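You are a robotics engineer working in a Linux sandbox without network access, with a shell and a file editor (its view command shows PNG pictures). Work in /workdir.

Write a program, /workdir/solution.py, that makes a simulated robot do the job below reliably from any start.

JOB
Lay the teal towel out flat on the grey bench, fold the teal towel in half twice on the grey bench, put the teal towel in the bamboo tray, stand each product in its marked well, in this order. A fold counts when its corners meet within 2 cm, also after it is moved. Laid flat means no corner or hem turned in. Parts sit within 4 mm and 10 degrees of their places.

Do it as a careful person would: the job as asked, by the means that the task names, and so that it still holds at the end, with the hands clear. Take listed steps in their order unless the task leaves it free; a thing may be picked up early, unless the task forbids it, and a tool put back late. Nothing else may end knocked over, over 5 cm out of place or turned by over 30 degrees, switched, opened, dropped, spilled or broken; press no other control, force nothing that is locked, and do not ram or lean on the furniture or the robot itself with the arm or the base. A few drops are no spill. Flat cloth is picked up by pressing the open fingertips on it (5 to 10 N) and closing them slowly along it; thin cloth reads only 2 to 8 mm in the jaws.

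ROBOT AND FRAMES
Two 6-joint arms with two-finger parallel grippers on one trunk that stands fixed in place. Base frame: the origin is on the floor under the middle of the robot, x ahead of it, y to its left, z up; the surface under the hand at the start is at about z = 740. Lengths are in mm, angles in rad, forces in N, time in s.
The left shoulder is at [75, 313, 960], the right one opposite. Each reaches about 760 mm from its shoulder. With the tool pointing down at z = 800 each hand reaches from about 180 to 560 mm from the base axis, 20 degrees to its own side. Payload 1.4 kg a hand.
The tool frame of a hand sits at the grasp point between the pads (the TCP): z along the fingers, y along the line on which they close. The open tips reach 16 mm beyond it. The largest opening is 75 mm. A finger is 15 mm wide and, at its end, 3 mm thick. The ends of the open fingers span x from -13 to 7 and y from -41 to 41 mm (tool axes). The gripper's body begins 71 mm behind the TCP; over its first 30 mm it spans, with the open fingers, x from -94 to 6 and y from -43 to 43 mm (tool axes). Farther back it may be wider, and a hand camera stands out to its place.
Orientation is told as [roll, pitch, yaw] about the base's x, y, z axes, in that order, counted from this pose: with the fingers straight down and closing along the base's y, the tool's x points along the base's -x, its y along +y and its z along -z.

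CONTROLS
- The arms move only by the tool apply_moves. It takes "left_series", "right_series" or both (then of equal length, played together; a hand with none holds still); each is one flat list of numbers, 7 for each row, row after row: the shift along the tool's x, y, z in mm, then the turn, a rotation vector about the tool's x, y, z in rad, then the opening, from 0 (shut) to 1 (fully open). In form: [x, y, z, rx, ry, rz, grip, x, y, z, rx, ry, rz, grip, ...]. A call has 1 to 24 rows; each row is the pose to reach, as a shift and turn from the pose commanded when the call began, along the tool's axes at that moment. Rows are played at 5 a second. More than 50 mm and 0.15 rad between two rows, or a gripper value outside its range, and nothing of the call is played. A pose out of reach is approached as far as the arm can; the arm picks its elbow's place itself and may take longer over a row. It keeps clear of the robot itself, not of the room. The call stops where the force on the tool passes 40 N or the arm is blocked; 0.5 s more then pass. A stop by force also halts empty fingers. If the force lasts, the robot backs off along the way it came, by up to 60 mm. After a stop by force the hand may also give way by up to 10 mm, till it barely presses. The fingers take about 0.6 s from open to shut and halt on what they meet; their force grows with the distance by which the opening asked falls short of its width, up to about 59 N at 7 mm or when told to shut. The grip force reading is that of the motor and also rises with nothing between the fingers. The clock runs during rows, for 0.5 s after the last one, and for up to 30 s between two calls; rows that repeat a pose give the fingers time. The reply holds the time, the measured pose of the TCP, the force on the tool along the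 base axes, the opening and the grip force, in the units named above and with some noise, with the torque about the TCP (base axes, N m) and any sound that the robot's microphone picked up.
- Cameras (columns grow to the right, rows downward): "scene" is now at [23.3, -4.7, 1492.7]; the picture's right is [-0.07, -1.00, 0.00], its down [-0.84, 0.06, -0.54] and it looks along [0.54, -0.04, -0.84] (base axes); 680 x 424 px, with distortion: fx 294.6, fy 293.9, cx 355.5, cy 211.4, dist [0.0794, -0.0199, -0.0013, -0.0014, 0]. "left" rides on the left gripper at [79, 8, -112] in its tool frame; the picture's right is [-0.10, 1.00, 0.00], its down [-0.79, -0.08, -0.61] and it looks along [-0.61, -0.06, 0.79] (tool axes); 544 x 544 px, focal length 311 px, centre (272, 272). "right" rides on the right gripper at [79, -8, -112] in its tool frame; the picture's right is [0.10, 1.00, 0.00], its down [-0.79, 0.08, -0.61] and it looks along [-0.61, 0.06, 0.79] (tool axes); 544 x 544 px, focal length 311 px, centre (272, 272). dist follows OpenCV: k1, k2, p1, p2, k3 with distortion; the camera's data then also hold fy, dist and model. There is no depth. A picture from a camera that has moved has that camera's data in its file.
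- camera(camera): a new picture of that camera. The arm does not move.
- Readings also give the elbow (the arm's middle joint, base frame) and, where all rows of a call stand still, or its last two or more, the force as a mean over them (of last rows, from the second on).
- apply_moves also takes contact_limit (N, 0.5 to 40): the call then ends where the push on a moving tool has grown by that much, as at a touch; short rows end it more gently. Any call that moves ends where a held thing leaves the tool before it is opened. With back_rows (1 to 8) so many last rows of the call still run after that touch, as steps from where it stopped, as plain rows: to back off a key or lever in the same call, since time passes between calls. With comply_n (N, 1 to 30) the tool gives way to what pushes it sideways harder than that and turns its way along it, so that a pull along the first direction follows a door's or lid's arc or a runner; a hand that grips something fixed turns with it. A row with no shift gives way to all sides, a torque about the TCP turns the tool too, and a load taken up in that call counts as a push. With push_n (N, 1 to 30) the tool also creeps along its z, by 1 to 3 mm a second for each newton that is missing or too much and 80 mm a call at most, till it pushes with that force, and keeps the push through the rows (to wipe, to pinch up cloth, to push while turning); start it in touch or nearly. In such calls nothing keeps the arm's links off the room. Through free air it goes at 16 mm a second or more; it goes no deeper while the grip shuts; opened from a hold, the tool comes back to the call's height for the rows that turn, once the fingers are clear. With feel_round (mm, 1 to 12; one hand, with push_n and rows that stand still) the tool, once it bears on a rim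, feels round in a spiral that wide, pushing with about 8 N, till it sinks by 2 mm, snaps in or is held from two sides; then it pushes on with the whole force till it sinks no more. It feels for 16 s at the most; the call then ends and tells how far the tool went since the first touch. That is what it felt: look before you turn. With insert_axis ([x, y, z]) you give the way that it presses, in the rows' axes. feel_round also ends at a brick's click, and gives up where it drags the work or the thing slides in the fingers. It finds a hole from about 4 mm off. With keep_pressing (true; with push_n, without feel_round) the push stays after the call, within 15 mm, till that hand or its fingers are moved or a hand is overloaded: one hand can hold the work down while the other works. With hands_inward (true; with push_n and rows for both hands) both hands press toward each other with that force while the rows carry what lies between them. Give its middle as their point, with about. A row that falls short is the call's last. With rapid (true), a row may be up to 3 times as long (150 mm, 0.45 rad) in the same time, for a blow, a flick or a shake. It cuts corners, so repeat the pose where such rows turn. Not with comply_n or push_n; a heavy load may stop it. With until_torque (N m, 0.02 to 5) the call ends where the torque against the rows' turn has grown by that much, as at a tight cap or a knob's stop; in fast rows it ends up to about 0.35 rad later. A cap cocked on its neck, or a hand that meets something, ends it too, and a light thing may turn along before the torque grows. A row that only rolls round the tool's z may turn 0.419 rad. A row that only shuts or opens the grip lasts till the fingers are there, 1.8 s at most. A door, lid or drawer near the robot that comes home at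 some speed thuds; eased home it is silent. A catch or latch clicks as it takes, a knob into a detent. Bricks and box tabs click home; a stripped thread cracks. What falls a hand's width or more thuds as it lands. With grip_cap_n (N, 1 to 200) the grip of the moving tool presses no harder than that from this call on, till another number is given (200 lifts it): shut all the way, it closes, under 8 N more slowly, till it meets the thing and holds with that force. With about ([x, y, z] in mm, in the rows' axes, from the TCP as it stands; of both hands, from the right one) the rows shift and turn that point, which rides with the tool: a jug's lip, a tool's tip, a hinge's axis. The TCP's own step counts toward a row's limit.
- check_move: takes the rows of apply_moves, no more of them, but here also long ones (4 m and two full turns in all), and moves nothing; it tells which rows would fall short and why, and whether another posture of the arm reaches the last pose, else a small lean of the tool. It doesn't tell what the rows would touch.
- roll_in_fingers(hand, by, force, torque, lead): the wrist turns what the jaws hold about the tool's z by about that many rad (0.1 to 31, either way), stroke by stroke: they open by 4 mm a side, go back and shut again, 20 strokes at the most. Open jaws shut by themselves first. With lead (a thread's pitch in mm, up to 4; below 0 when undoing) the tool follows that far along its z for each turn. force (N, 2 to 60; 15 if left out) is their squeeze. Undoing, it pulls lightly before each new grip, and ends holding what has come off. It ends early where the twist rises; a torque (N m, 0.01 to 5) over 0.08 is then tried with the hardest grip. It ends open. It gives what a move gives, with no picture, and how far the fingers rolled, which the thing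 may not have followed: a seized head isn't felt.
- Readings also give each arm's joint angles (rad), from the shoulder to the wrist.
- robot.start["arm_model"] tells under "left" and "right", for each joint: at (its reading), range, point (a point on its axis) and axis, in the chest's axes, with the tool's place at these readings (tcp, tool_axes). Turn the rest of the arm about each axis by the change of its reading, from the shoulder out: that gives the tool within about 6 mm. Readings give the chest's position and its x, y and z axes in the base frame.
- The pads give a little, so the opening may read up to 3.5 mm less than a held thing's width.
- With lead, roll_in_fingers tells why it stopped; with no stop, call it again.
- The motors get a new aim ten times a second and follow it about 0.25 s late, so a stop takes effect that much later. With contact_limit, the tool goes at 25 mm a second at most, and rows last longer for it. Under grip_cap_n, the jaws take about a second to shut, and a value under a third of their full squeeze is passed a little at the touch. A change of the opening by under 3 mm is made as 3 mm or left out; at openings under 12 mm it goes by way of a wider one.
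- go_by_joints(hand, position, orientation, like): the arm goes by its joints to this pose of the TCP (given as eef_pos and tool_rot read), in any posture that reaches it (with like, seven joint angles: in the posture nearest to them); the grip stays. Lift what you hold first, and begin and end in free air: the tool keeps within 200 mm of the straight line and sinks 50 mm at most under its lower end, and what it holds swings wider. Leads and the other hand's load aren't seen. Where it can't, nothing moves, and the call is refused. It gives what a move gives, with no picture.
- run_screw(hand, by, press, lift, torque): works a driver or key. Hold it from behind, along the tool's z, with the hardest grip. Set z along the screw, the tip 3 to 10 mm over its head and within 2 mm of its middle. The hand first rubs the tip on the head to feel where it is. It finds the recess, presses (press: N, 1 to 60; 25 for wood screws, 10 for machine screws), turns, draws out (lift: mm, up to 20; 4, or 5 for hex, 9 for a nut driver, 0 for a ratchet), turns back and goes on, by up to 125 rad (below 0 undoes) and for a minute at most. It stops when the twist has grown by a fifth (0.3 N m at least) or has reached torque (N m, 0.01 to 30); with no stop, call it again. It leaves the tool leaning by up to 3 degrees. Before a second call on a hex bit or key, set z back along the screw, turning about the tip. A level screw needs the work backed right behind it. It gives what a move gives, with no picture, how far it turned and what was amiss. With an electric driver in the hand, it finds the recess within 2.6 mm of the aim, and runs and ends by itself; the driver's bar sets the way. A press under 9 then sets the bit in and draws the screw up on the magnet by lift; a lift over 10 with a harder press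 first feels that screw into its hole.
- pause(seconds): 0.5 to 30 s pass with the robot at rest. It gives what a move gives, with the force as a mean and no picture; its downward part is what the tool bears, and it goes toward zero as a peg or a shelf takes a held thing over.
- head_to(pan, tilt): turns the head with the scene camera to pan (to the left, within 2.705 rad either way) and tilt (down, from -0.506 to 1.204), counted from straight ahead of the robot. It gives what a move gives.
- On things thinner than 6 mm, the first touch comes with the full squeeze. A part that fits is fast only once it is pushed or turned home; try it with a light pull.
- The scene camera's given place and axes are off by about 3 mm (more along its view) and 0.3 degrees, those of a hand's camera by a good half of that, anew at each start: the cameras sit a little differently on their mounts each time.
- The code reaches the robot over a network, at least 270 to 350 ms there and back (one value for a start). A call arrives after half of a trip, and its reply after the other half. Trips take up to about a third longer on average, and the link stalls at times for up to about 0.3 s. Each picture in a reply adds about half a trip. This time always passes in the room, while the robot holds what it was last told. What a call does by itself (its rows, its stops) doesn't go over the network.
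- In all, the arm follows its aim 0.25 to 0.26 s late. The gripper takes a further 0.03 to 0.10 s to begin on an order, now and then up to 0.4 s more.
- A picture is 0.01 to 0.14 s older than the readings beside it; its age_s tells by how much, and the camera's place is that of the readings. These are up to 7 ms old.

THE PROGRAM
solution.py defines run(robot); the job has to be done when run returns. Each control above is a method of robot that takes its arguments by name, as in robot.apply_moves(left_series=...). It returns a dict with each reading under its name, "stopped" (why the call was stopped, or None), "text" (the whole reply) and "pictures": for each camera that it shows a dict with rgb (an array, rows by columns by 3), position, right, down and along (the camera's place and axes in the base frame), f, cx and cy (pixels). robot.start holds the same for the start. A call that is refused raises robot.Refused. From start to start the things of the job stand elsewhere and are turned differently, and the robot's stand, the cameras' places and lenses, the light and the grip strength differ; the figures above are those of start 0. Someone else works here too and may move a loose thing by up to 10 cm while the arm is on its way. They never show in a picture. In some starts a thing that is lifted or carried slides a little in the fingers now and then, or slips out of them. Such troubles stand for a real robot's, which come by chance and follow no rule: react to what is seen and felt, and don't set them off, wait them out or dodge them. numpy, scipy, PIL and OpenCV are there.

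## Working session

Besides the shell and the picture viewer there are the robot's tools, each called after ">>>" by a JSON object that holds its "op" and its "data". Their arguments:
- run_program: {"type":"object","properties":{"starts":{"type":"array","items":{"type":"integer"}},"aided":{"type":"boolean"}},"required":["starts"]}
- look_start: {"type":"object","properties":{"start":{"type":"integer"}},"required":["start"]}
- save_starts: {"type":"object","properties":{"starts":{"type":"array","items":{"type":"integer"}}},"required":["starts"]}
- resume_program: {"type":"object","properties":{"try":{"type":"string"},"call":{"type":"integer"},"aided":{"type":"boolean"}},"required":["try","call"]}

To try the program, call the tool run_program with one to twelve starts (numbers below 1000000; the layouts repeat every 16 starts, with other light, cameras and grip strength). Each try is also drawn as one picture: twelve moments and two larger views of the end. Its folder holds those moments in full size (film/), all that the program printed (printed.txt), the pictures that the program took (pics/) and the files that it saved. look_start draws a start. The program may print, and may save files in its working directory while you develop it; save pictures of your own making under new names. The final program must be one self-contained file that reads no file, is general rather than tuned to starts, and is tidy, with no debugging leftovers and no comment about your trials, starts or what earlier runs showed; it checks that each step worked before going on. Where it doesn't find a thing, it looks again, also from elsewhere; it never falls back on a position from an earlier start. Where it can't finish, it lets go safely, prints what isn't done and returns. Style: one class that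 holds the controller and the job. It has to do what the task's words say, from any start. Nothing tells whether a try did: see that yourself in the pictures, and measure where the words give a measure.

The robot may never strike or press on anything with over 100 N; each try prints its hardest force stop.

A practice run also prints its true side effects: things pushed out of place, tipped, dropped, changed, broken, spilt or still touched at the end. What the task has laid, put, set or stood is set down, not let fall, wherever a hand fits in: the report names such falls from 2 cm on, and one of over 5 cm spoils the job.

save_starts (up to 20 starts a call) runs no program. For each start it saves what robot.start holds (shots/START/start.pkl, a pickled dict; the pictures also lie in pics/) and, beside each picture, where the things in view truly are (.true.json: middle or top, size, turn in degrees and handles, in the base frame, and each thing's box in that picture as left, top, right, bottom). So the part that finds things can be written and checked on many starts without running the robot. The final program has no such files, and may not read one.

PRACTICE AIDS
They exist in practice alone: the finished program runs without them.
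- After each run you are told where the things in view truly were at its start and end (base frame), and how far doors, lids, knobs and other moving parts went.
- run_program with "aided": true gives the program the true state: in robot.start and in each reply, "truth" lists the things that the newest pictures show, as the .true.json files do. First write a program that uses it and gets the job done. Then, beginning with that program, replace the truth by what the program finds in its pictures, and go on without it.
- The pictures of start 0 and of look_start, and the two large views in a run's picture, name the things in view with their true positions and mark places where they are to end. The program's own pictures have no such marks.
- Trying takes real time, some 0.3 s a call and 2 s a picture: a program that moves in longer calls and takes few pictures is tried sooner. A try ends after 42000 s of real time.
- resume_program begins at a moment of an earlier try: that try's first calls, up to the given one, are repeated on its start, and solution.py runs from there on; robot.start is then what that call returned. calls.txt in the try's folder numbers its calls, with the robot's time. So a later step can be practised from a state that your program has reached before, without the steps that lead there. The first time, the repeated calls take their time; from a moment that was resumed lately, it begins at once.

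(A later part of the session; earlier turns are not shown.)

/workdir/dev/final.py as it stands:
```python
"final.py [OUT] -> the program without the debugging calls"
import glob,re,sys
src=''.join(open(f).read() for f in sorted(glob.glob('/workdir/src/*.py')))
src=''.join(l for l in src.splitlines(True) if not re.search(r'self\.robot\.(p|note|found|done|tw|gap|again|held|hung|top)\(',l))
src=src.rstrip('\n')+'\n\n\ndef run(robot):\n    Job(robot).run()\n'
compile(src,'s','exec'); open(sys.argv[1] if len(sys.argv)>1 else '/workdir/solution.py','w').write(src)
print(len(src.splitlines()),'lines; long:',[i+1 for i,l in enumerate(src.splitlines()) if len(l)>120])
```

>>> {"op": "run_program", "data": {"starts": [312,313,314,316,317,318,319,320,321,322,323,324], "aided": true}}

```text
start 312: the program ran to its end; ended at 348 s after 155 calls; force stops 0; side effects: none; picture: runs/111_start312/film.png
truly, at the start (base frame, mm): teal towel middle [404.0, 1.0, 758.0], its own corners [[280.0, -23.0, 743.0], [403.0, -98.0, 743.0], [526.0, -28.0, 743.0], [370.0, 110.0, 743.0]], 35% lying open; grey bench top [600.0, -55.0, 740.0], turned -90.0 degrees; facial tray top [355.0, -404.0, 745.0], turned -66.0 degrees; facial caddy middle [671.0, 267.0, 750.0], turned -168.0 degrees; small cleanser bottle middle [465.0, 250.0, 792.0], turned -95.0 degrees; small toner bottle middle [459.0, 182.0, 788.0], turned -95.0 degrees; small serum bottle middle [471.0, 318.0, 781.0], turned -95.0 degrees; small mask jar middle [391.0, 188.0, 769.0], turned -95.0 degrees; small cream jar middle [403.0, 324.0, 768.0], turned -95.0 degrees; small eye gel vial middle [397.0, 256.0, 776.0], turned -95.0 degrees; goods board middle [431.0, 253.0, 744.0], turned -95.0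 degrees; bamboo tray middle [355.0, -404.0, 751.0], turned -66.0 degrees
truly, at the end (base frame, mm): teal towel middle [340.0, -375.0, 758.0], its own corners [[374.0, -288.0, 748.0], [375.0, -275.0, 752.0], [377.0, -273.0, 758.0], [377.0, -280.0, 765.0]], 27% lying open; grey bench top [600.0, -55.0, 740.0], turned -90.0 degrees; facial tray top [355.0, -404.0, 745.0], turned -66.0 degrees; facial caddy middle [671.0, 267.0, 750.0], turned -168.0 degrees; small cleanser bottle middle [465.0, 250.0, 792.0], turned -95.0 degrees; small toner bottle middle [459.0, 182.0, 788.0], turned -95.0 degrees; small serum bottle middle [471.0, 318.0, 781.0], turned -95.0 degrees; small mask jar middle [391.0, 188.0, 769.0], turned -95.0 degrees; small cream jar middle [403.0, 324.0, 768.0], turned -95.0 degrees; small eye gel vial middle [397.0, 256.0, 776.0], turned -95.0 degrees; bamboo tray middle [355.0, -404.0, 751.0], turned -66.0 degrees; goods board middle [431.0, 253.0, 744.0], turned -95.0 degrees
 33 R19/4n1+L21/4 90  97 f1 [[10,7],[-13,11]] m19 m5|g5,8 [[9,7],[8,5],[-6,-4]] 19 m20 c34 h9,2| [[10,5],[11,9],[5,7]] 14 m8 c20 h10,4|TRAY [[11,7],[12,9],[6,6]] 15 m9 c17 h6,8|A98 D104/104|True 347

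start 313: the program ran to its end; ended at 1047 s after 436 calls; force stops 0; side effects: none; picture: runs/111_start313/film.png
truly, at the start (base frame, mm): teal towel middle [404.0, -49.0, 758.0], its own corners [[280.0, -73.0, 743.0], [403.0, -148.0, 743.0], [526.0, -78.0, 743.0], [370.0, 60.0, 743.0]], 35% lying open; grey bench top [600.0, -105.0, 740.0], turned -90.0 degrees; facial tray top [383.0, -418.0, 745.0], turned -87.0 degrees; facial caddy middle [637.0, 105.0, 750.0], turned -6.0 degrees; small cleanser bottle middle [482.0, 204.0, 792.0], turned -89.0 degrees; small toner bottle middle [483.0, 136.0, 788.0], turned -89.0 degrees; small serum bottle middle [480.0, 272.0, 781.0], turned -89.0 degrees; small mask jar middle [415.0, 135.0, 769.0], turned -89.0 degrees; small cream jar middle [412.0, 271.0, 768.0], turned -89.0 degrees; small eye gel vial middle [414.0, 203.0, 776.0], turned -89.0 degrees; goods board middle [448.0, 204.0, 744.0], turned -89.0 degrees; bamboo tray middle [383.0, -418.0, 751.0], turned -87.0 degrees
truly, at the end (base frame, mm): teal towel middle [349.0, -115.0, 750.0], its own corners [[323.0, -291.0, 755.0], [495.0, -141.0, 743.0], [242.0, 25.0, 749.0], [329.0, 10.0, 774.0]], 47% lying open; grey bench top [600.0, -105.0, 740.0], turned -90.0 degrees; facial tray top [383.0, -418.0, 745.0], turned -87.0 degrees; facial caddy middle [637.0, 105.0, 750.0], turned -6.0 degrees; small cleanser bottle middle [482.0, 204.0, 792.0], turned -89.0 degrees; small toner bottle middle [483.0, 136.0, 788.0], turned -89.0 degrees; small serum bottle middle [480.0, 272.0, 781.0], turned -89.0 degrees; small mask jar middle [415.0, 135.0, 769.0], turned -89.0 degrees; small cream jar middle [412.0, 271.0, 768.0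], turned -89.0 degrees; small eye gel vial middle [414.0, 203.0, 776.0], turned -89.0 degrees; bamboo tray middle [383.0, -418.0, 751.0], turned -87.0 degrees; goods board middle [448.0, 204.0, 744.0], turned -89.0 degrees
 33 R16/5n1+L30/4 80  96 f1 [[16,-8],[-21,26]] m31r41:8 r34:5 l41:4 AGAIN 240  51 D172:5,5 55 D12:4,4s 90  95 D1:3,5 95  97  98 D0:4,8 92  93 D-169:4,5s 96  99 f1 [[7,-20],[-40,-22]] m2 m24|r41:5 l41:2 l46:6 l39:6 l32:4 AGAIN 723  87  99 f1 [[4,-12],[-13,-6]] m17 m16|r41:4 l41:4 AGAIN 843  86  92 D173:5,16 87  99 f1 [[9,-59],[-16,-65]] m43r41:5 l41:2 l46:4 AGAIN 1045  45 EXC RuntimeError('long')

start 314: the program ran to its end; ended at 1056 s after 414 calls; force stops 0; side effects: none; picture: runs/111_start314/film.png
truly, at the start (base frame, mm): teal towel middle [404.0, 1.0, 758.0], its own corners [[280.0, -23.0, 743.0], [403.0, -98.0, 743.0], [526.0, -28.0, 743.0], [370.0, 110.0, 743.0]], 35% lying open; grey bench top [600.0, -55.0, 740.0], turned -90.0 degrees; facial tray top [419.0, -454.0, 745.0], turned -70.0 degrees; facial caddy middle [663.0, 121.0, 750.0], turned -77.0 degrees; small cleanser bottle middle [473.0, 244.0, 792.0], turned -85.0 degrees; small toner bottle middle [478.0, 176.0, 788.0], turned -85.0 degrees; small serum bottle middle [452.0, 385.0, 752.0], turned -176.0 degrees; small mask jar middle [410.0, 171.0, 769.0], turned -85.0 degrees; small cream jar middle [399.0, 306.0, 768.0], turned -85.0 degrees; small eye gel vial middle [405.0, 238.0, 776.0], turned -85.0 degrees; goods board middle [439.0, 241.0, 744.0], turned -85.0 degrees
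truly, at the end (base frame, mm): teal towel middle [352.0, -39.0, 748.0], its own corners [[532.0, -117.0, 745.0], [339.0, 108.0, 743.0], [399.0, 45.0, 752.0], [259.0, -227.0, 775.0]], 65% lying open; grey bench top [600.0, -55.0, 740.0], turned -90.0 degrees; facial tray top [421.0, -451.0, 745.0], turned -71.0 degrees; facial caddy middle [663.0, 121.0, 750.0], turned -77.0 degrees; small cleanser bottle middle [473.0, 244.0, 792.0], turned -85.0 degrees; small toner bottle middle [478.0, 176.0, 788.0], turned -85.0 degrees; small serum bottle middle [452.0, 385.0, 752.0], turned -176.0 degrees; small mask jar middle [410.0, 171.0, 769.0], turned -85.0 degrees; small cream jar middle [399.0, 306.0, 768.0], turned -85.0 degrees; small eye gel vial middle [405.0, 238.0, 776.0], turned -85.0 degrees; bamboo tray middle [421.0, -451.0, 751.0], turned -71.0 degrees; goods board middle [439.0, 241.0, 744.0], turned -85.0 degrees
 33 R18/4n1+L19/3 90  96  96 D-175:4,5s 97  100 f1 [[-3,11],[-7,-16]] m20 m4|g8,5 [[-1,8],[-6,-5],[-18,8]] 20 m16 c20 h12,6|TRAY [[-1,8],[2,-1],[-20,11]] 25 m26 c12 h9,10|A111 D93/91|TRAY [[-2,7],[5,-1],[-13,12]] 22 m23 c12 h-3,12|A111 D101/100|r38:0 r43:0 r48:6 r41:9 r34:0 R10/8n3.-R19/7n2-L32/3AGAIN 671  46 R31/4n1.+L26/3 67 D-3:4,4 72 D1:4,4 75 D-2:4,8 76 D2:4,5 76 R21/5n1-L10/7 62 EXC RuntimeError('long')

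start 316: the program ran to its end; ended at 1057 s after 410 calls; force stops 0; side effects: none; picture: runs/111_start316/film.png
truly, at the start (base frame, mm): teal towel middle [404.0, -49.0, 758.0], its own corners [[280.0, -73.0, 743.0], [403.0, -148.0, 743.0], [526.0, -78.0, 743.0], [370.0, 60.0, 743.0]], 35% lying open; grey bench top [600.0, -105.0, 740.0], turned -90.0 degrees; facial tray top [448.0, -420.0, 745.0], turned -120.0 degrees; facial caddy middle [647.0, 178.0, 750.0], turned 140.0 degrees; small cleanser bottle middle [469.0, 192.0, 792.0], turned -101.0 degrees; small toner bottle middle [456.0, 125.0, 788.0], turned -101.0 degrees; small serum bottle middle [482.0, 258.0, 781.0], turned -101.0 degrees; small mask jar middle [390.0, 137.0, 769.0], turned -101.0 degrees; small cream jar middle [415.0, 271.0, 768.0], turned -101.0 degrees; small eye gel vial middle [402.0, 204.0, 776.0], turned -101.0 degrees; goods board middle [436.0, 198.0, 744.0], turned -101.0 degrees; bamboo tray middle [448.0, -420.0, 751.0], turned -120.0 degrees
truly, at the end (base frame, mm): teal towel middle [371.0, -49.0, 745.0], its own corners [[534.0, -196.0, 744.0], [473.0, 87.0, 752.0], [283.0, 73.0, 782.0], [290.0, -197.0, 780.0]], 86% lying open; grey bench top [600.0, -105.0, 740.0], turned -90.0 degrees; facial tray top [448.0, -420.0, 745.0], turned -120.0 degrees; facial caddy middle [647.0, 178.0, 750.0], turned 140.0 degrees; small cleanser bottle middle [469.0, 192.0, 792.0], turned -101.0 degrees; small toner bottle middle [456.0, 125.0, 788.0], turned -101.0 degrees; small serum bottle middle [482.0, 258.0, 781.0], turned -101.0 degrees; small mask jar middle [390.0, 137.0, 769.0], turned -101.0 degrees; small cream jar middle [415.0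, 271.0, 768.0], turned -101.0 degrees; small eye gel vial middle [402.0, 204.0, 776.0], turned -101.0 degrees; bamboo tray middle [448.0, -420.0, 751.0], turned -120.0 degrees; goods board middle [436.0, 198.0, 744.0], turned -101.0 degrees
 33 R18/4n1+L19/4 95  99 f1 [[8,-14],[-18,1]] m21 m27|r41:5 l41:3 AGAIN 221  94  98  99 D177:5,4 98  101  101 D178:4,4 98  100  101 D178:5,4 98  101  101 f1 [[13,-48],[-17,-76]] m54r41:3 l41:4 AGAIN 605  46 D-178:9,9s 45 R26/5n1...... 43 R30/75 43 R-3/2n1.-R12/2n0-L12/7 72 R32/5n1-L9/7 48 R25/5n1+R21/5n1.+R9/5n1+R29/5n1+L21/5 85 EXC RuntimeError('long')

start 317: the program ran to its end; ended at 467 s after 203 calls; force stops 0; side effects: none; picture: runs/111_start317/film.png
truly, at the start (base frame, mm): teal towel middle [404.0, 101.0, 758.0], its own corners [[280.0, 77.0, 743.0], [403.0, 2.0, 743.0], [526.0, 72.0, 743.0], [370.0, 210.0, 743.0]], 35% lying open; grey bench top [600.0, 45.0, 740.0], turned -90.0 degrees; facial tray top [360.0, -261.0, 745.0], turned -110.0 degrees; facial caddy middle [668.0, 263.0, 750.0], turned 71.0 degrees; small cleanser bottle middle [466.0, 339.0, 792.0], turned -94.0 degrees; small toner bottle middle [461.0, 271.0, 788.0], turned -94.0 degrees; small serum bottle middle [471.0, 407.0, 781.0], turned -94.0 degrees; small mask jar middle [393.0, 276.0, 769.0], turned -94.0 degrees; small cream jar middle [373.0, 459.0, 764.0], turned 179.0 degrees; small eye gel vial middle [398.0, 344.0, 776.0], turned -94.0 degrees; bamboo tray middle [360.0, -261.0, 751.0], turned -110.0 degrees; goods board middle [432.0, 341.0, 744.0], turned -94.0 degrees
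truly, at the end (base frame, mm): teal towel middle [378.0, -229.0, 757.0], its own corners [[462.0, -178.0, 748.0], [461.0, -174.0, 753.0], [470.0, -176.0, 767.0], [466.0, -183.0, 773.0]], 26% lying open; grey bench top [600.0, 45.0, 740.0], turned -90.0 degrees; facial tray top [365.0, -256.0, 745.0], turned -111.0 degrees; facial caddy middle [668.0, 263.0, 750.0], turned 71.0 degrees; small cleanser bottle middle [466.0, 339.0, 792.0], turned -94.0 degrees; small toner bottle middle [461.0, 271.0, 788.0], turned -94.0 degrees; small serum bottle middle [471.0, 407.0, 781.0], turned -94.0 degrees; small mask jar middle [393.0, 276.0, 769.0], turned -94.0 degrees; small cream jar middle [373.0, 459.0, 764.0], turned 179.0 degrees; small eye gel vial middle [398.0, 344.0, 776.0], turned -94.0 degrees; bamboo tray middle [365.0, -256.0, 751.0], turned -111.0 degrees; goods board middle [432.0, 341.0, 744.0], turned -94.0 degrees
 34 R18/4n1+L23/4 84  94 D170:5,8 98  101 f1 [[8,-8],[-11,-4]] m16 m13|g7,12 [[9,-2],[7,6],[1,2]] 9 m9 c10 h10,9|BACK20 TRAY [[7,-2],[7,8],[-7,5]] 16 m15 c12 h2,14|A103 D97/95|BACK23 TRAY [[4,-2],[3,8],[-4,5]] 10 m10 c13 h0,14|A108 D104/102|True 466

start 318: the program ran to its end; ended at 436 s after 189 calls; force stops 0; side effects: none; picture: runs/111_start318/film.png
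truly, at the start (base frame, mm): teal towel middle [404.0, 1.0, 758.0], its own corners [[280.0, -23.0, 743.0], [403.0, -98.0, 743.0], [526.0, -28.0, 743.0], [370.0, 110.0, 743.0]], 35% lying open; grey bench top [600.0, -55.0, 740.0], turned -90.0 degrees; facial tray top [448.0, -450.0, 745.0], turned -80.0 degrees; facial caddy middle [658.0, 205.0, 750.0], turned 89.0 degrees; small cleanser bottle middle [487.0, 266.0, 792.0], turned -91.0 degrees; small toner bottle middle [486.0, 198.0, 788.0], turned -91.0 degrees; small serum bottle middle [488.0, 334.0, 781.0], turned -91.0 degrees; small mask jar middle [418.0, 199.0, 769.0], turned -91.0 degrees; small cream jar middle [420.0, 335.0, 768.0], turned -91.0 degrees; small eye gel vial middle [419.0, 267.0, 776.0], turned -91.0 degrees; goods board middle [453.0, 267.0, 744.0], turned -91.0 degrees; bamboo tray middle [448.0, -450.0, 751.0], turned -80.0 degrees
truly, at the end (base frame, mm): teal towel middle [441.0, -405.0, 760.0], its own corners [[493.0, -329.0, 748.0], [497.0, -329.0, 754.0], [495.0, -329.0, 762.0], [489.0, -331.0, 797.0]], 24% lying open; grey bench top [600.0, -55.0, 740.0], turned -90.0 degrees; facial tray top [448.0, -449.0, 745.0], turned -80.0 degrees; facial caddy middle [658.0, 205.0, 750.0], turned 89.0 degrees; small cleanser bottle middle [487.0, 266.0, 792.0], turned -91.0 degrees; small toner bottle middle [486.0, 198.0, 788.0], turned -91.0 degrees; small serum bottle middle [488.0, 334.0, 781.0], turned -91.0 degrees; small mask jar middle [418.0, 199.0, 769.0], turned -91.0 degrees; small cream jar middle [420.0, 335.0, 768.0], turned -91.0 degrees; small eye gel vial middle [419.0, 267.0, 776.0], turned -91.0 degrees; bamboo tray middle [448.0, -449.0, 751.0], turned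 -80.0 degrees; goods board middle [453.0, 267.0, 744.0], turned -91.0 degrees
 33 R18/4n1+L19/4 85  96  97 D-174:4,5s 98  101 f1 [[4,1],[-10,12]] m17 m5|g7,13 [[1,4],[6,-2],[-10,-11]] 19 m8 c11 h12,0|TRAY [[4,3],[10,3],[-12,-1]] 22 m19 c7 h6,4|A100 D88/89|TRAY [[-1,4],[-1,2],[0,-4]] 8 m10 c4 h-18,14|A110 D109/113|True 435

start 319: the program ran to its end; ended at 540 s after 245 calls; force stops 0; side effects: none; picture: runs/111_start319/film.png
truly, at the start (base frame, mm): teal towel middle [404.0, 1.0, 758.0], its own corners [[280.0, -23.0, 743.0], [403.0, -98.0, 743.0], [526.0, -28.0, 743.0], [370.0, 110.0, 743.0]], 35% lying open; grey bench top [600.0, -55.0, 740.0], turned -90.0 degrees; facial tray top [351.0, -432.0, 745.0], turned -81.0 degrees; facial caddy middle [666.0, 119.0, 750.0], turned 67.0 degrees; small cleanser bottle middle [485.0, 246.0, 792.0], turned -91.0 degrees; small toner bottle middle [484.0, 178.0, 788.0], turned -91.0 degrees; small serum bottle middle [486.0, 314.0, 781.0], turned -91.0 degrees; small mask jar middle [416.0, 179.0, 769.0], turned -91.0 degrees; small cream jar middle [418.0, 315.0, 768.0], turned -91.0 degrees; small eye gel vial middle [417.0, 247.0, 776.0], turned -91.0 degrees; goods board middle [451.0, 247.0, 744.0], turned -91.0 degrees; bamboo tray middle [351.0, -432.0, 751.0], turned -81.0 degrees
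truly, at the end (base frame, mm): teal towel middle [347.0, -389.0, 758.0], its own corners [[404.0, -310.0, 752.0], [408.0, -314.0, 749.0], [411.0, -318.0, 787.0], [409.0, -310.0, 762.0]], 25% lying open; grey bench top [600.0, -55.0, 740.0], turned -90.0 degrees; facial tray top [351.0, -431.0, 745.0], turned -81.0 degrees; facial caddy middle [666.0, 119.0, 750.0], turned 67.0 degrees; small cleanser bottle middle [485.0, 246.0, 792.0], turned -91.0 degrees; small toner bottle middle [484.0, 178.0, 788.0], turned -91.0 degrees; small serum bottle middle [486.0, 314.0, 781.0], turned -91.0 degrees; small mask jar middle [416.0, 179.0, 769.0], turned -91.0 degrees; small cream jar middle [418.0, 315.0, 768.0], turned -91.0 degrees; small eye gel vial middle [417.0, 247.0, 776.0], turned -91.0 degrees; bamboo tray middle [351.0, -431.0, 751.0], turned -81.0 degrees; goods board middle [451.0, 247.0, 744.0], turned -91.0 degrees
 33 R17/5n1+L20/4 91  97 f1 [[0,-16],[-15,-3]] m19 m26|r41:4 l41:3 AGAIN 195  87  95 D177:4,5 94  101 f1 [[9,-4],[-10,4]] m15 m11|g6,12 [[8,-5],[8,-1],[-18,1]] 26 m25 c7 h6,2| [[8,-5],[8,-1],[-3,0]] 12 m13 c6 h7,0|TRAY [[4,-3],[4,1],[-10,4]] 16 m17 c8 h-1,11|A107 D97/94|TRAY [[5,-3],[4,2],[-5,2]] 11 m10 c6 h-7,13|A107 D102/102|True 539

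start 320: the program ran to its end; ended at 318 s after 138 calls; force stops 0; side effects: none; picture: runs/111_start320/film.png
truly, at the start (base frame, mm): teal towel middle [404.0, 1.0, 758.0], its own corners [[280.0, -23.0, 743.0], [403.0, -98.0, 743.0], [526.0, -28.0, 743.0], [370.0, 110.0, 743.0]], 35% lying open; grey bench top [600.0, -55.0, 740.0], turned -90.0 degrees; facial tray top [399.0, -414.0, 745.0], turned -112.0 degrees; facial caddy middle [657.0, 210.0, 750.0], turned 38.0 degrees; small cleanser bottle middle [472.0, 266.0, 792.0], turned -85.0 degrees; small toner bottle middle [478.0, 199.0, 788.0], turned -85.0 degrees; small serum bottle middle [467.0, 334.0, 781.0], turned -85.0 degrees; small mask jar middle [410.0, 193.0, 769.0], turned -85.0 degrees; small cream jar middle [399.0, 329.0, 768.0], turned -85.0 degrees; small eye gel vial middle [405.0, 261.0, 776.0], turned -85.0 degrees; goods board middle [439.0, 264.0, 744.0], turned -85.0 degrees; bamboo tray middle [399.0, -414.0, 751.0], turned -112.0 degrees
truly, at the end (base frame, mm): teal towel middle [415.0, -386.0, 757.0], its own corners [[495.0, -331.0, 748.0], [499.0, -332.0, 754.0], [502.0, -333.0, 760.0], [497.0, -341.0, 775.0]], 27% lying open; grey bench top [600.0, -55.0, 740.0], turned -90.0 degrees; facial tray top [400.0, -412.0, 745.0], turned -112.0 degrees; facial caddy middle [657.0, 210.0, 750.0], turned 38.0 degrees; small cleanser bottle middle [472.0, 266.0, 792.0], turned -85.0 degrees; small toner bottle middle [478.0, 199.0, 788.0], turned -85.0 degrees; small serum bottle middle [467.0, 334.0, 781.0], turned -85.0 degrees; small mask jar middle [410.0, 193.0, 769.0], turned -85.0 degrees; small cream jar middle [399.0, 329.0, 768.0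], turned -85.0 degrees; small eye gel vial middle [405.0, 261.0, 776.0], turned -85.0 degrees; bamboo tray middle [400.0, -412.0, 751.0], turned -112.0 degrees; goods board middle [439.0, 264.0, 744.0], turned -85.0 degrees
 33 R18/4n1+L23/4 88  95 f1 [[4,3],[-9,10]] m16 m3|g7,12 [[5,5],[6,6],[-9,3]] 15 m16 c8 h7,5|TRAY [[0,4],[-1,7],[-10,4]] 10 m11 c7 h0,14|A111 D102/100|True 317

start 321: the program ran to its end; ended at 309 s after 137 calls; force stops 0; side effects: none; picture: runs/111_start321/film.png
truly, at the start (base frame, mm): teal towel middle [404.0, 1.0, 758.0], its own corners [[280.0, -23.0, 743.0], [403.0, -98.0, 743.0], [526.0, -28.0, 743.0], [370.0, 110.0, 743.0]], 35% lying open; grey bench top [600.0, -55.0, 740.0], turned -90.0 degrees; facial tray top [405.0, -368.0, 745.0], turned -71.0 degrees; facial caddy middle [634.0, 233.0, 750.0], turned 106.0 degrees; small cleanser bottle middle [462.0, 247.0, 792.0], turned -90.0 degrees; small toner bottle middle [463.0, 179.0, 788.0], turned -90.0 degrees; small serum bottle middle [461.0, 315.0, 781.0], turned -90.0 degrees; small mask jar middle [395.0, 178.0, 769.0], turned -90.0 degrees; small cream jar middle [393.0, 314.0, 768.0], turned -90.0 degrees; small eye gel vial middle [394.0, 246.0, 776.0], turned -90.0 degrees; goods board middle [428.0, 247.0, 744.0], turned -90.0 degrees; bamboo tray middle [405.0, -368.0, 751.0], turned -71.0 degrees
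truly, at the end (base frame, mm): teal towel middle [391.0, -339.0, 758.0], its own corners [[429.0, -249.0, 748.0], [430.0, -244.0, 754.0], [426.0, -243.0, 761.0], [430.0, -247.0, 770.0]], 26% lying open; grey bench top [600.0, -55.0, 740.0], turned -90.0 degrees; facial tray top [405.0, -368.0, 745.0], turned -71.0 degrees; facial caddy middle [634.0, 233.0, 750.0], turned 106.0 degrees; small cleanser bottle middle [462.0, 248.0, 792.0], turned -89.0 degrees; small toner bottle middle [463.0, 180.0, 788.0], turned -89.0 degrees; small serum bottle middle [461.0, 316.0, 781.0], turned -89.0 degrees; small mask jar middle [395.0, 179.0, 769.0], turned -89.0 degrees; small cream jar middle [393.0, 315.0, 768.0], turned -89.0 degrees; small eye gel vial middle [394.0, 247.0, 776.0], turned -89.0 degrees; bamboo tray middle [405.0, -368.0, 751.0], turned -71.0 degrees; goods board middle [428.0, 248.0, 744.0], turned -89.0 degrees
 33 R17/4n1+L23/4 89  97 f1 [[4,0],[-7,-4]] m11 m3|g7,7 [[3,3],[8,-4],[-3,-3]] 11 m11 c4 h10,-0|TRAY [[4,3],[7,0],[1,2]] 7 m9 c5 h7,6|A105 D106/105|True 308

start 322: the program ran to its end; ended at 1102 s after 466 calls; force stops 0; side effects: none; picture: runs/111_start322/film.png
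truly, at the start (base frame, mm): teal towel middle [404.0, 1.0, 758.0], its own corners [[280.0, -23.0, 743.0], [403.0, -98.0, 743.0], [526.0, -28.0, 743.0], [370.0, 110.0, 743.0]], 35% lying open; grey bench top [600.0, -55.0, 740.0], turned -90.0 degrees; facial tray top [349.0, -353.0, 745.0], turned -75.0 degrees; facial caddy middle [654.0, 155.0, 750.0], turned 75.0 degrees; small cleanser bottle middle [466.0, 233.0, 792.0], turned -92.0 degrees; small toner bottle middle [464.0, 165.0, 788.0], turned -92.0 degrees; small serum bottle middle [467.0, 301.0, 781.0], turned -92.0 degrees; small mask jar middle [396.0, 167.0, 769.0], turned -92.0 degrees; small cream jar middle [400.0, 303.0, 768.0], turned -92.0 degrees; small eye gel vial middle [398.0, 235.0, 776.0], turned -92.0 degrees; bamboo tray middle [349.0, -353.0, 751.0], turned -75.0 degrees; goods board middle [432.0, 234.0, 744.0], turned -92.0 degrees
truly, at the end (base frame, mm): teal towel middle [334.0, -68.0, 753.0], its own corners [[283.0, -31.0, 754.0], [233.0, -26.0, 744.0], [244.0, -19.0, 743.0], [299.0, 21.0, 745.0]], 31% lying open; grey bench top [600.0, -55.0, 740.0], turned -90.0 degrees; facial tray top [349.0, -353.0, 745.0], turned -75.0 degrees; facial caddy middle [654.0, 155.0, 750.0], turned 75.0 degrees; small cleanser bottle middle [465.0, 233.0, 792.0], turned -92.0 degrees; small toner bottle middle [463.0, 164.0, 788.0], turned -101.0 degrees; small serum bottle middle [467.0, 301.0, 781.0], turned -92.0 degrees; small mask jar middle [396.0, 167.0, 769.0], turned -92.0 degrees; small cream jar middle [399.0, 303.0, 768.0], turned -92.0 degrees; small eye gel vial middle [398.0, 235.0, 776.0], turned -92.0 degrees; bamboo tray middle [349.0, -353.0, 751.0], turned -75.0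 degrees; goods board middle [432.0, 234.0, 744.0], turned -92.0 degrees
 34 R22/4n1+L19/5 94  97  98 f1 [[4,-20],[-12,-6]] m14 m24|r41:5 l41:3 AGAIN 256  88  93 D-1:4,5 100  101 f1 [[2,-6],[-10,1]] m13 m8|g6,5 [[3,-2],[1,-5],[-31,11]] 37 m34 h14,8| [[5,-3],[7,-7],[-25,15]] 39 m35 h10,12|r38:0 r43:0 r48:4 l41:6 l34:4 AGAIN 709  67 D9:4,5 84  85 D0:4,4 100  102 f1 [[10,-5],[-16,0]] m19 m11|g4,5 [[11,-5],[-10,-5],[-26,-4]] 37 m36 h18,-3| [[11,-7],[-17,-5],[-35,2]] 47 m67 h13,-1|r38:0 r43:6 r36:8 r29:6 r22:0 AGAIN 1100  30 EXC RuntimeError('long')

start 323: the program ran to its end; ended at 1002 s after 401 calls; force stops 0; side effects: none; picture: runs/111_start323/film.png
truly, at the start (base frame, mm): teal towel middle [404.0, 1.0, 758.0], its own corners [[280.0, -23.0, 743.0], [403.0, -98.0, 743.0], [526.0, -28.0, 743.0], [370.0, 110.0, 743.0]], 35% lying open; grey bench top [600.0, -55.0, 740.0], turned -90.0 degrees; facial tray top [434.0, -433.0, 745.0], turned -121.0 degrees; facial caddy middle [641.0, 126.0, 750.0], turned -130.0 degrees; small cleanser bottle middle [475.0, 276.0, 792.0], turned -84.0 degrees; small toner bottle middle [482.0, 208.0, 788.0], turned -84.0 degrees; small serum bottle middle [467.0, 343.0, 781.0], turned -84.0 degrees; small mask jar middle [415.0, 201.0, 769.0], turned -84.0 degrees; small cream jar middle [399.0, 336.0, 768.0], turned -84.0 degrees; small eye gel vial middle [407.0, 268.0, 776.0], turned -84.0 degrees; goods board middle [441.0, 272.0, 744.0], turned -84.0 degrees; bamboo tray middle [434.0, -433.0, 751.0], turned -121.0 degrees
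truly, at the end (base frame, mm): teal towel middle [285.0, -46.0, 753.0], its own corners [[282.0, -215.0, 775.0], [269.0, -19.0, 743.0], [368.0, 71.0, 745.0], [390.0, -21.0, 743.0]], 44% lying open; grey bench top [600.0, -55.0, 740.0], turned -90.0 degrees; facial tray top [435.0, -432.0, 745.0], turned -121.0 degrees; facial caddy middle [641.0, 126.0, 750.0], turned -130.0 degrees; small cleanser bottle middle [475.0, 276.0, 792.0], turned -84.0 degrees; small toner bottle middle [482.0, 208.0, 788.0], turned -84.0 degrees; small serum bottle middle [467.0, 343.0, 781.0], turned -84.0 degrees; small mask jar middle [415.0, 201.0, 769.0], turned -84.0 degrees; small cream jar middle [399.0, 336.0, 768.0], turned -84.0 degrees; small eye gel vial middle [407.0, 268.0, 776.0], turned -84.0 degrees; bamboo tray middle [435.0, -432.0, 751.0], turned -121.0 degrees; goods board middle [441.0, 272.0, 744.0], turned -84.0 degrees
 33 R18/4n1+L28/4 77 D-169:4,4s 95  99 f1 [[13,1],[-9,4]] m14 m5|g7,8 [[11,1],[22,-1],[8,-20]] 24 m24 c24 h16,-2| [[11,0],[27,3],[29,-3]] 29 m9 c4 h11,-1|TRAY [[10,0],[31,8],[29,3]] 32 m8 c5 h3,18|A80 D109/109|r38:0 r43:0 r48:8 r41:7 r34:8 R10/4n2.-L26/5AGAIN 571  67 R31/4n1-L10/8 76 D-165:4,4s 97  100 f1 [[8,-2],[-11,-9]] m15 m12|g5,5 [[8,-2],[4,4],[-16,7]] 26 m23 c4 h8,9| [[8,-2],[5,4],[-14,14]] 28 m26 c18 h6,8|r38:5 l41:2 l46:4 AGAIN 922  47 R32/4n1-R16/3n1-L9/8 41 EXC RuntimeError('long')

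start 324: the program ran to its end; ended at 421 s after 186 calls; force stops 0; side effects: none; picture: runs/111_start324/film.png
truly, at the start (base frame, mm): teal towel middle [404.0, 1.0, 758.0], its own corners [[280.0, -23.0, 743.0], [403.0, -98.0, 743.0], [526.0, -28.0, 743.0], [370.0, 110.0, 743.0]], 35% lying open; grey bench top [600.0, -55.0, 740.0], turned -90.0 degrees; facial tray top [365.0, -434.0, 745.0], turned -77.0 degrees; facial caddy middle [647.0, 181.0, 750.0], turned 169.0 degrees; small cleanser bottle middle [468.0, 219.0, 792.0], turned -97.0 degrees; small toner bottle middle [460.0, 152.0, 788.0], turned -97.0 degrees; small serum bottle middle [477.0, 287.0, 781.0], turned -97.0 degrees; small mask jar middle [392.0, 160.0, 769.0], turned -97.0 degrees; small cream jar middle [409.0, 295.0, 768.0], turned -97.0 degrees; small eye gel vial middle [401.0, 228.0, 776.0], turned -97.0 degrees; goods board middle [435.0, 223.0, 744.0], turned -97.0 degrees; bamboo tray middle [365.0, -434.0, 751.0], turned -77.0 degrees
truly, at the end (base frame, mm): teal towel middle [357.0, -403.0, 758.0], its own corners [[404.0, -319.0, 748.0], [404.0, -311.0, 755.0], [411.0, -308.0, 767.0], [413.0, -321.0, 770.0]], 27% lying open; grey bench top [600.0, -55.0, 740.0], turned -90.0 degrees; facial caddy middle [647.0, 181.0, 750.0], turned 169.0 degrees; small cleanser bottle middle [468.0, 219.0, 792.0], turned -97.0 degrees; small toner bottle middle [460.0, 152.0, 788.0], turned -97.0 degrees; small serum bottle middle [477.0, 287.0, 781.0], turned -97.0 degrees; small mask jar middle [392.0, 160.0, 769.0], turned -97.0 degrees; small cream jar middle [409.0, 295.0, 768.0], turned -97.0 degrees; small eye gel vial middle [401.0, 228.0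, 776.0], turned -97.0 degrees; bamboo tray middle [365.0, -434.0, 751.0], turned -77.0 degrees; goods board middle [435.0, 223.0, 744.0], turned -97.0 degrees
 33 R20/4n1+L22/4 77 D0:4,7 98  99 f1 [[8,1],[-5,7]] m11 m2|g7,12 [[8,2],[7,7],[-6,-3]] 16 m18 c11 h10,8| [[7,2],[9,10],[0,3]] 13 m14 c8 h9,6|TRAY [[9,3],[9,10],[-5,8]] 14 m14 c7 h7,9|A102 D98/96|TRAY [[8,2],[8,10],[-5,8]] 13 m12 c8 h5,8|A103 D99/98|True 420
```

```bash
cd /workdir && ls && ls runs | tail -15 && python3 dev/final.py && wc -l solution.py && diff sol_109.py solution.py
```

```text
dev
pics
runs
shots
sol_109.py
solution.py
src
src_bak_0155
src_bak_060
src_bak_061
src_bak_103
src_bak_106
src_bak_107
src_bak_108
src_bak_109
src_bak_63
src_bak_64
src_bak_67
src_bak_69
src_bak_71
src_bak_76
src_bak_77
src_bak_83
src_bak_84
src_bak_85
src_bak_90
src_bak_95
start0
tmp
110_start297
110_start302
110_start306
111_start312
111_start313
111_start314
111_start316
111_start317
111_start318
111_start319
111_start320
111_start321
111_start322
111_start323
111_start324
1999 lines; long: []
1999 solution.py
44,46c44,46
< NEAT = 18.5         # corners that look no farther apart than this meet within 2 cm
< ATTEMPTS = 14
< PATIENCE = 5000     # s; after this time a towel that is folded less neatly goes into the tray as it is
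---
> NEAT = 19           # corners that look no farther apart than this meet within 2 cm
> LIMITS = (2000, 4500, 6500), (16.5, NEAT, 36)  # as the seconds pass, a fold that looks less neat will do
> PATIENCE = 8000     # s
1865c1865
<         if any(self.peek(strip, index, 2)[0] > limit + 3 for index in (3, 0)):
---
>         if any(self.peek(strip, index, 2)[0] > limit + askew for index, askew in ((3, 5), (0, -1))):
1966,1967c1966,1967
<         for attempt in range(ATTEMPTS):
<             limit = NEAT if attempt < ATTEMPTS - 2 and self.reading["clock"] < PATIENCE else 2 * NEAT
---
>         while self.reading["clock"] < PATIENCE:
>             limit = np.interp(self.reading["clock"], *LIMITS)
1970c1970
<             gap = self.stow(limit) if self.tidy(limit) else np.inf
---
>             gap = self.stow(limit) if self.tidy(limit + 2) else np.inf
```

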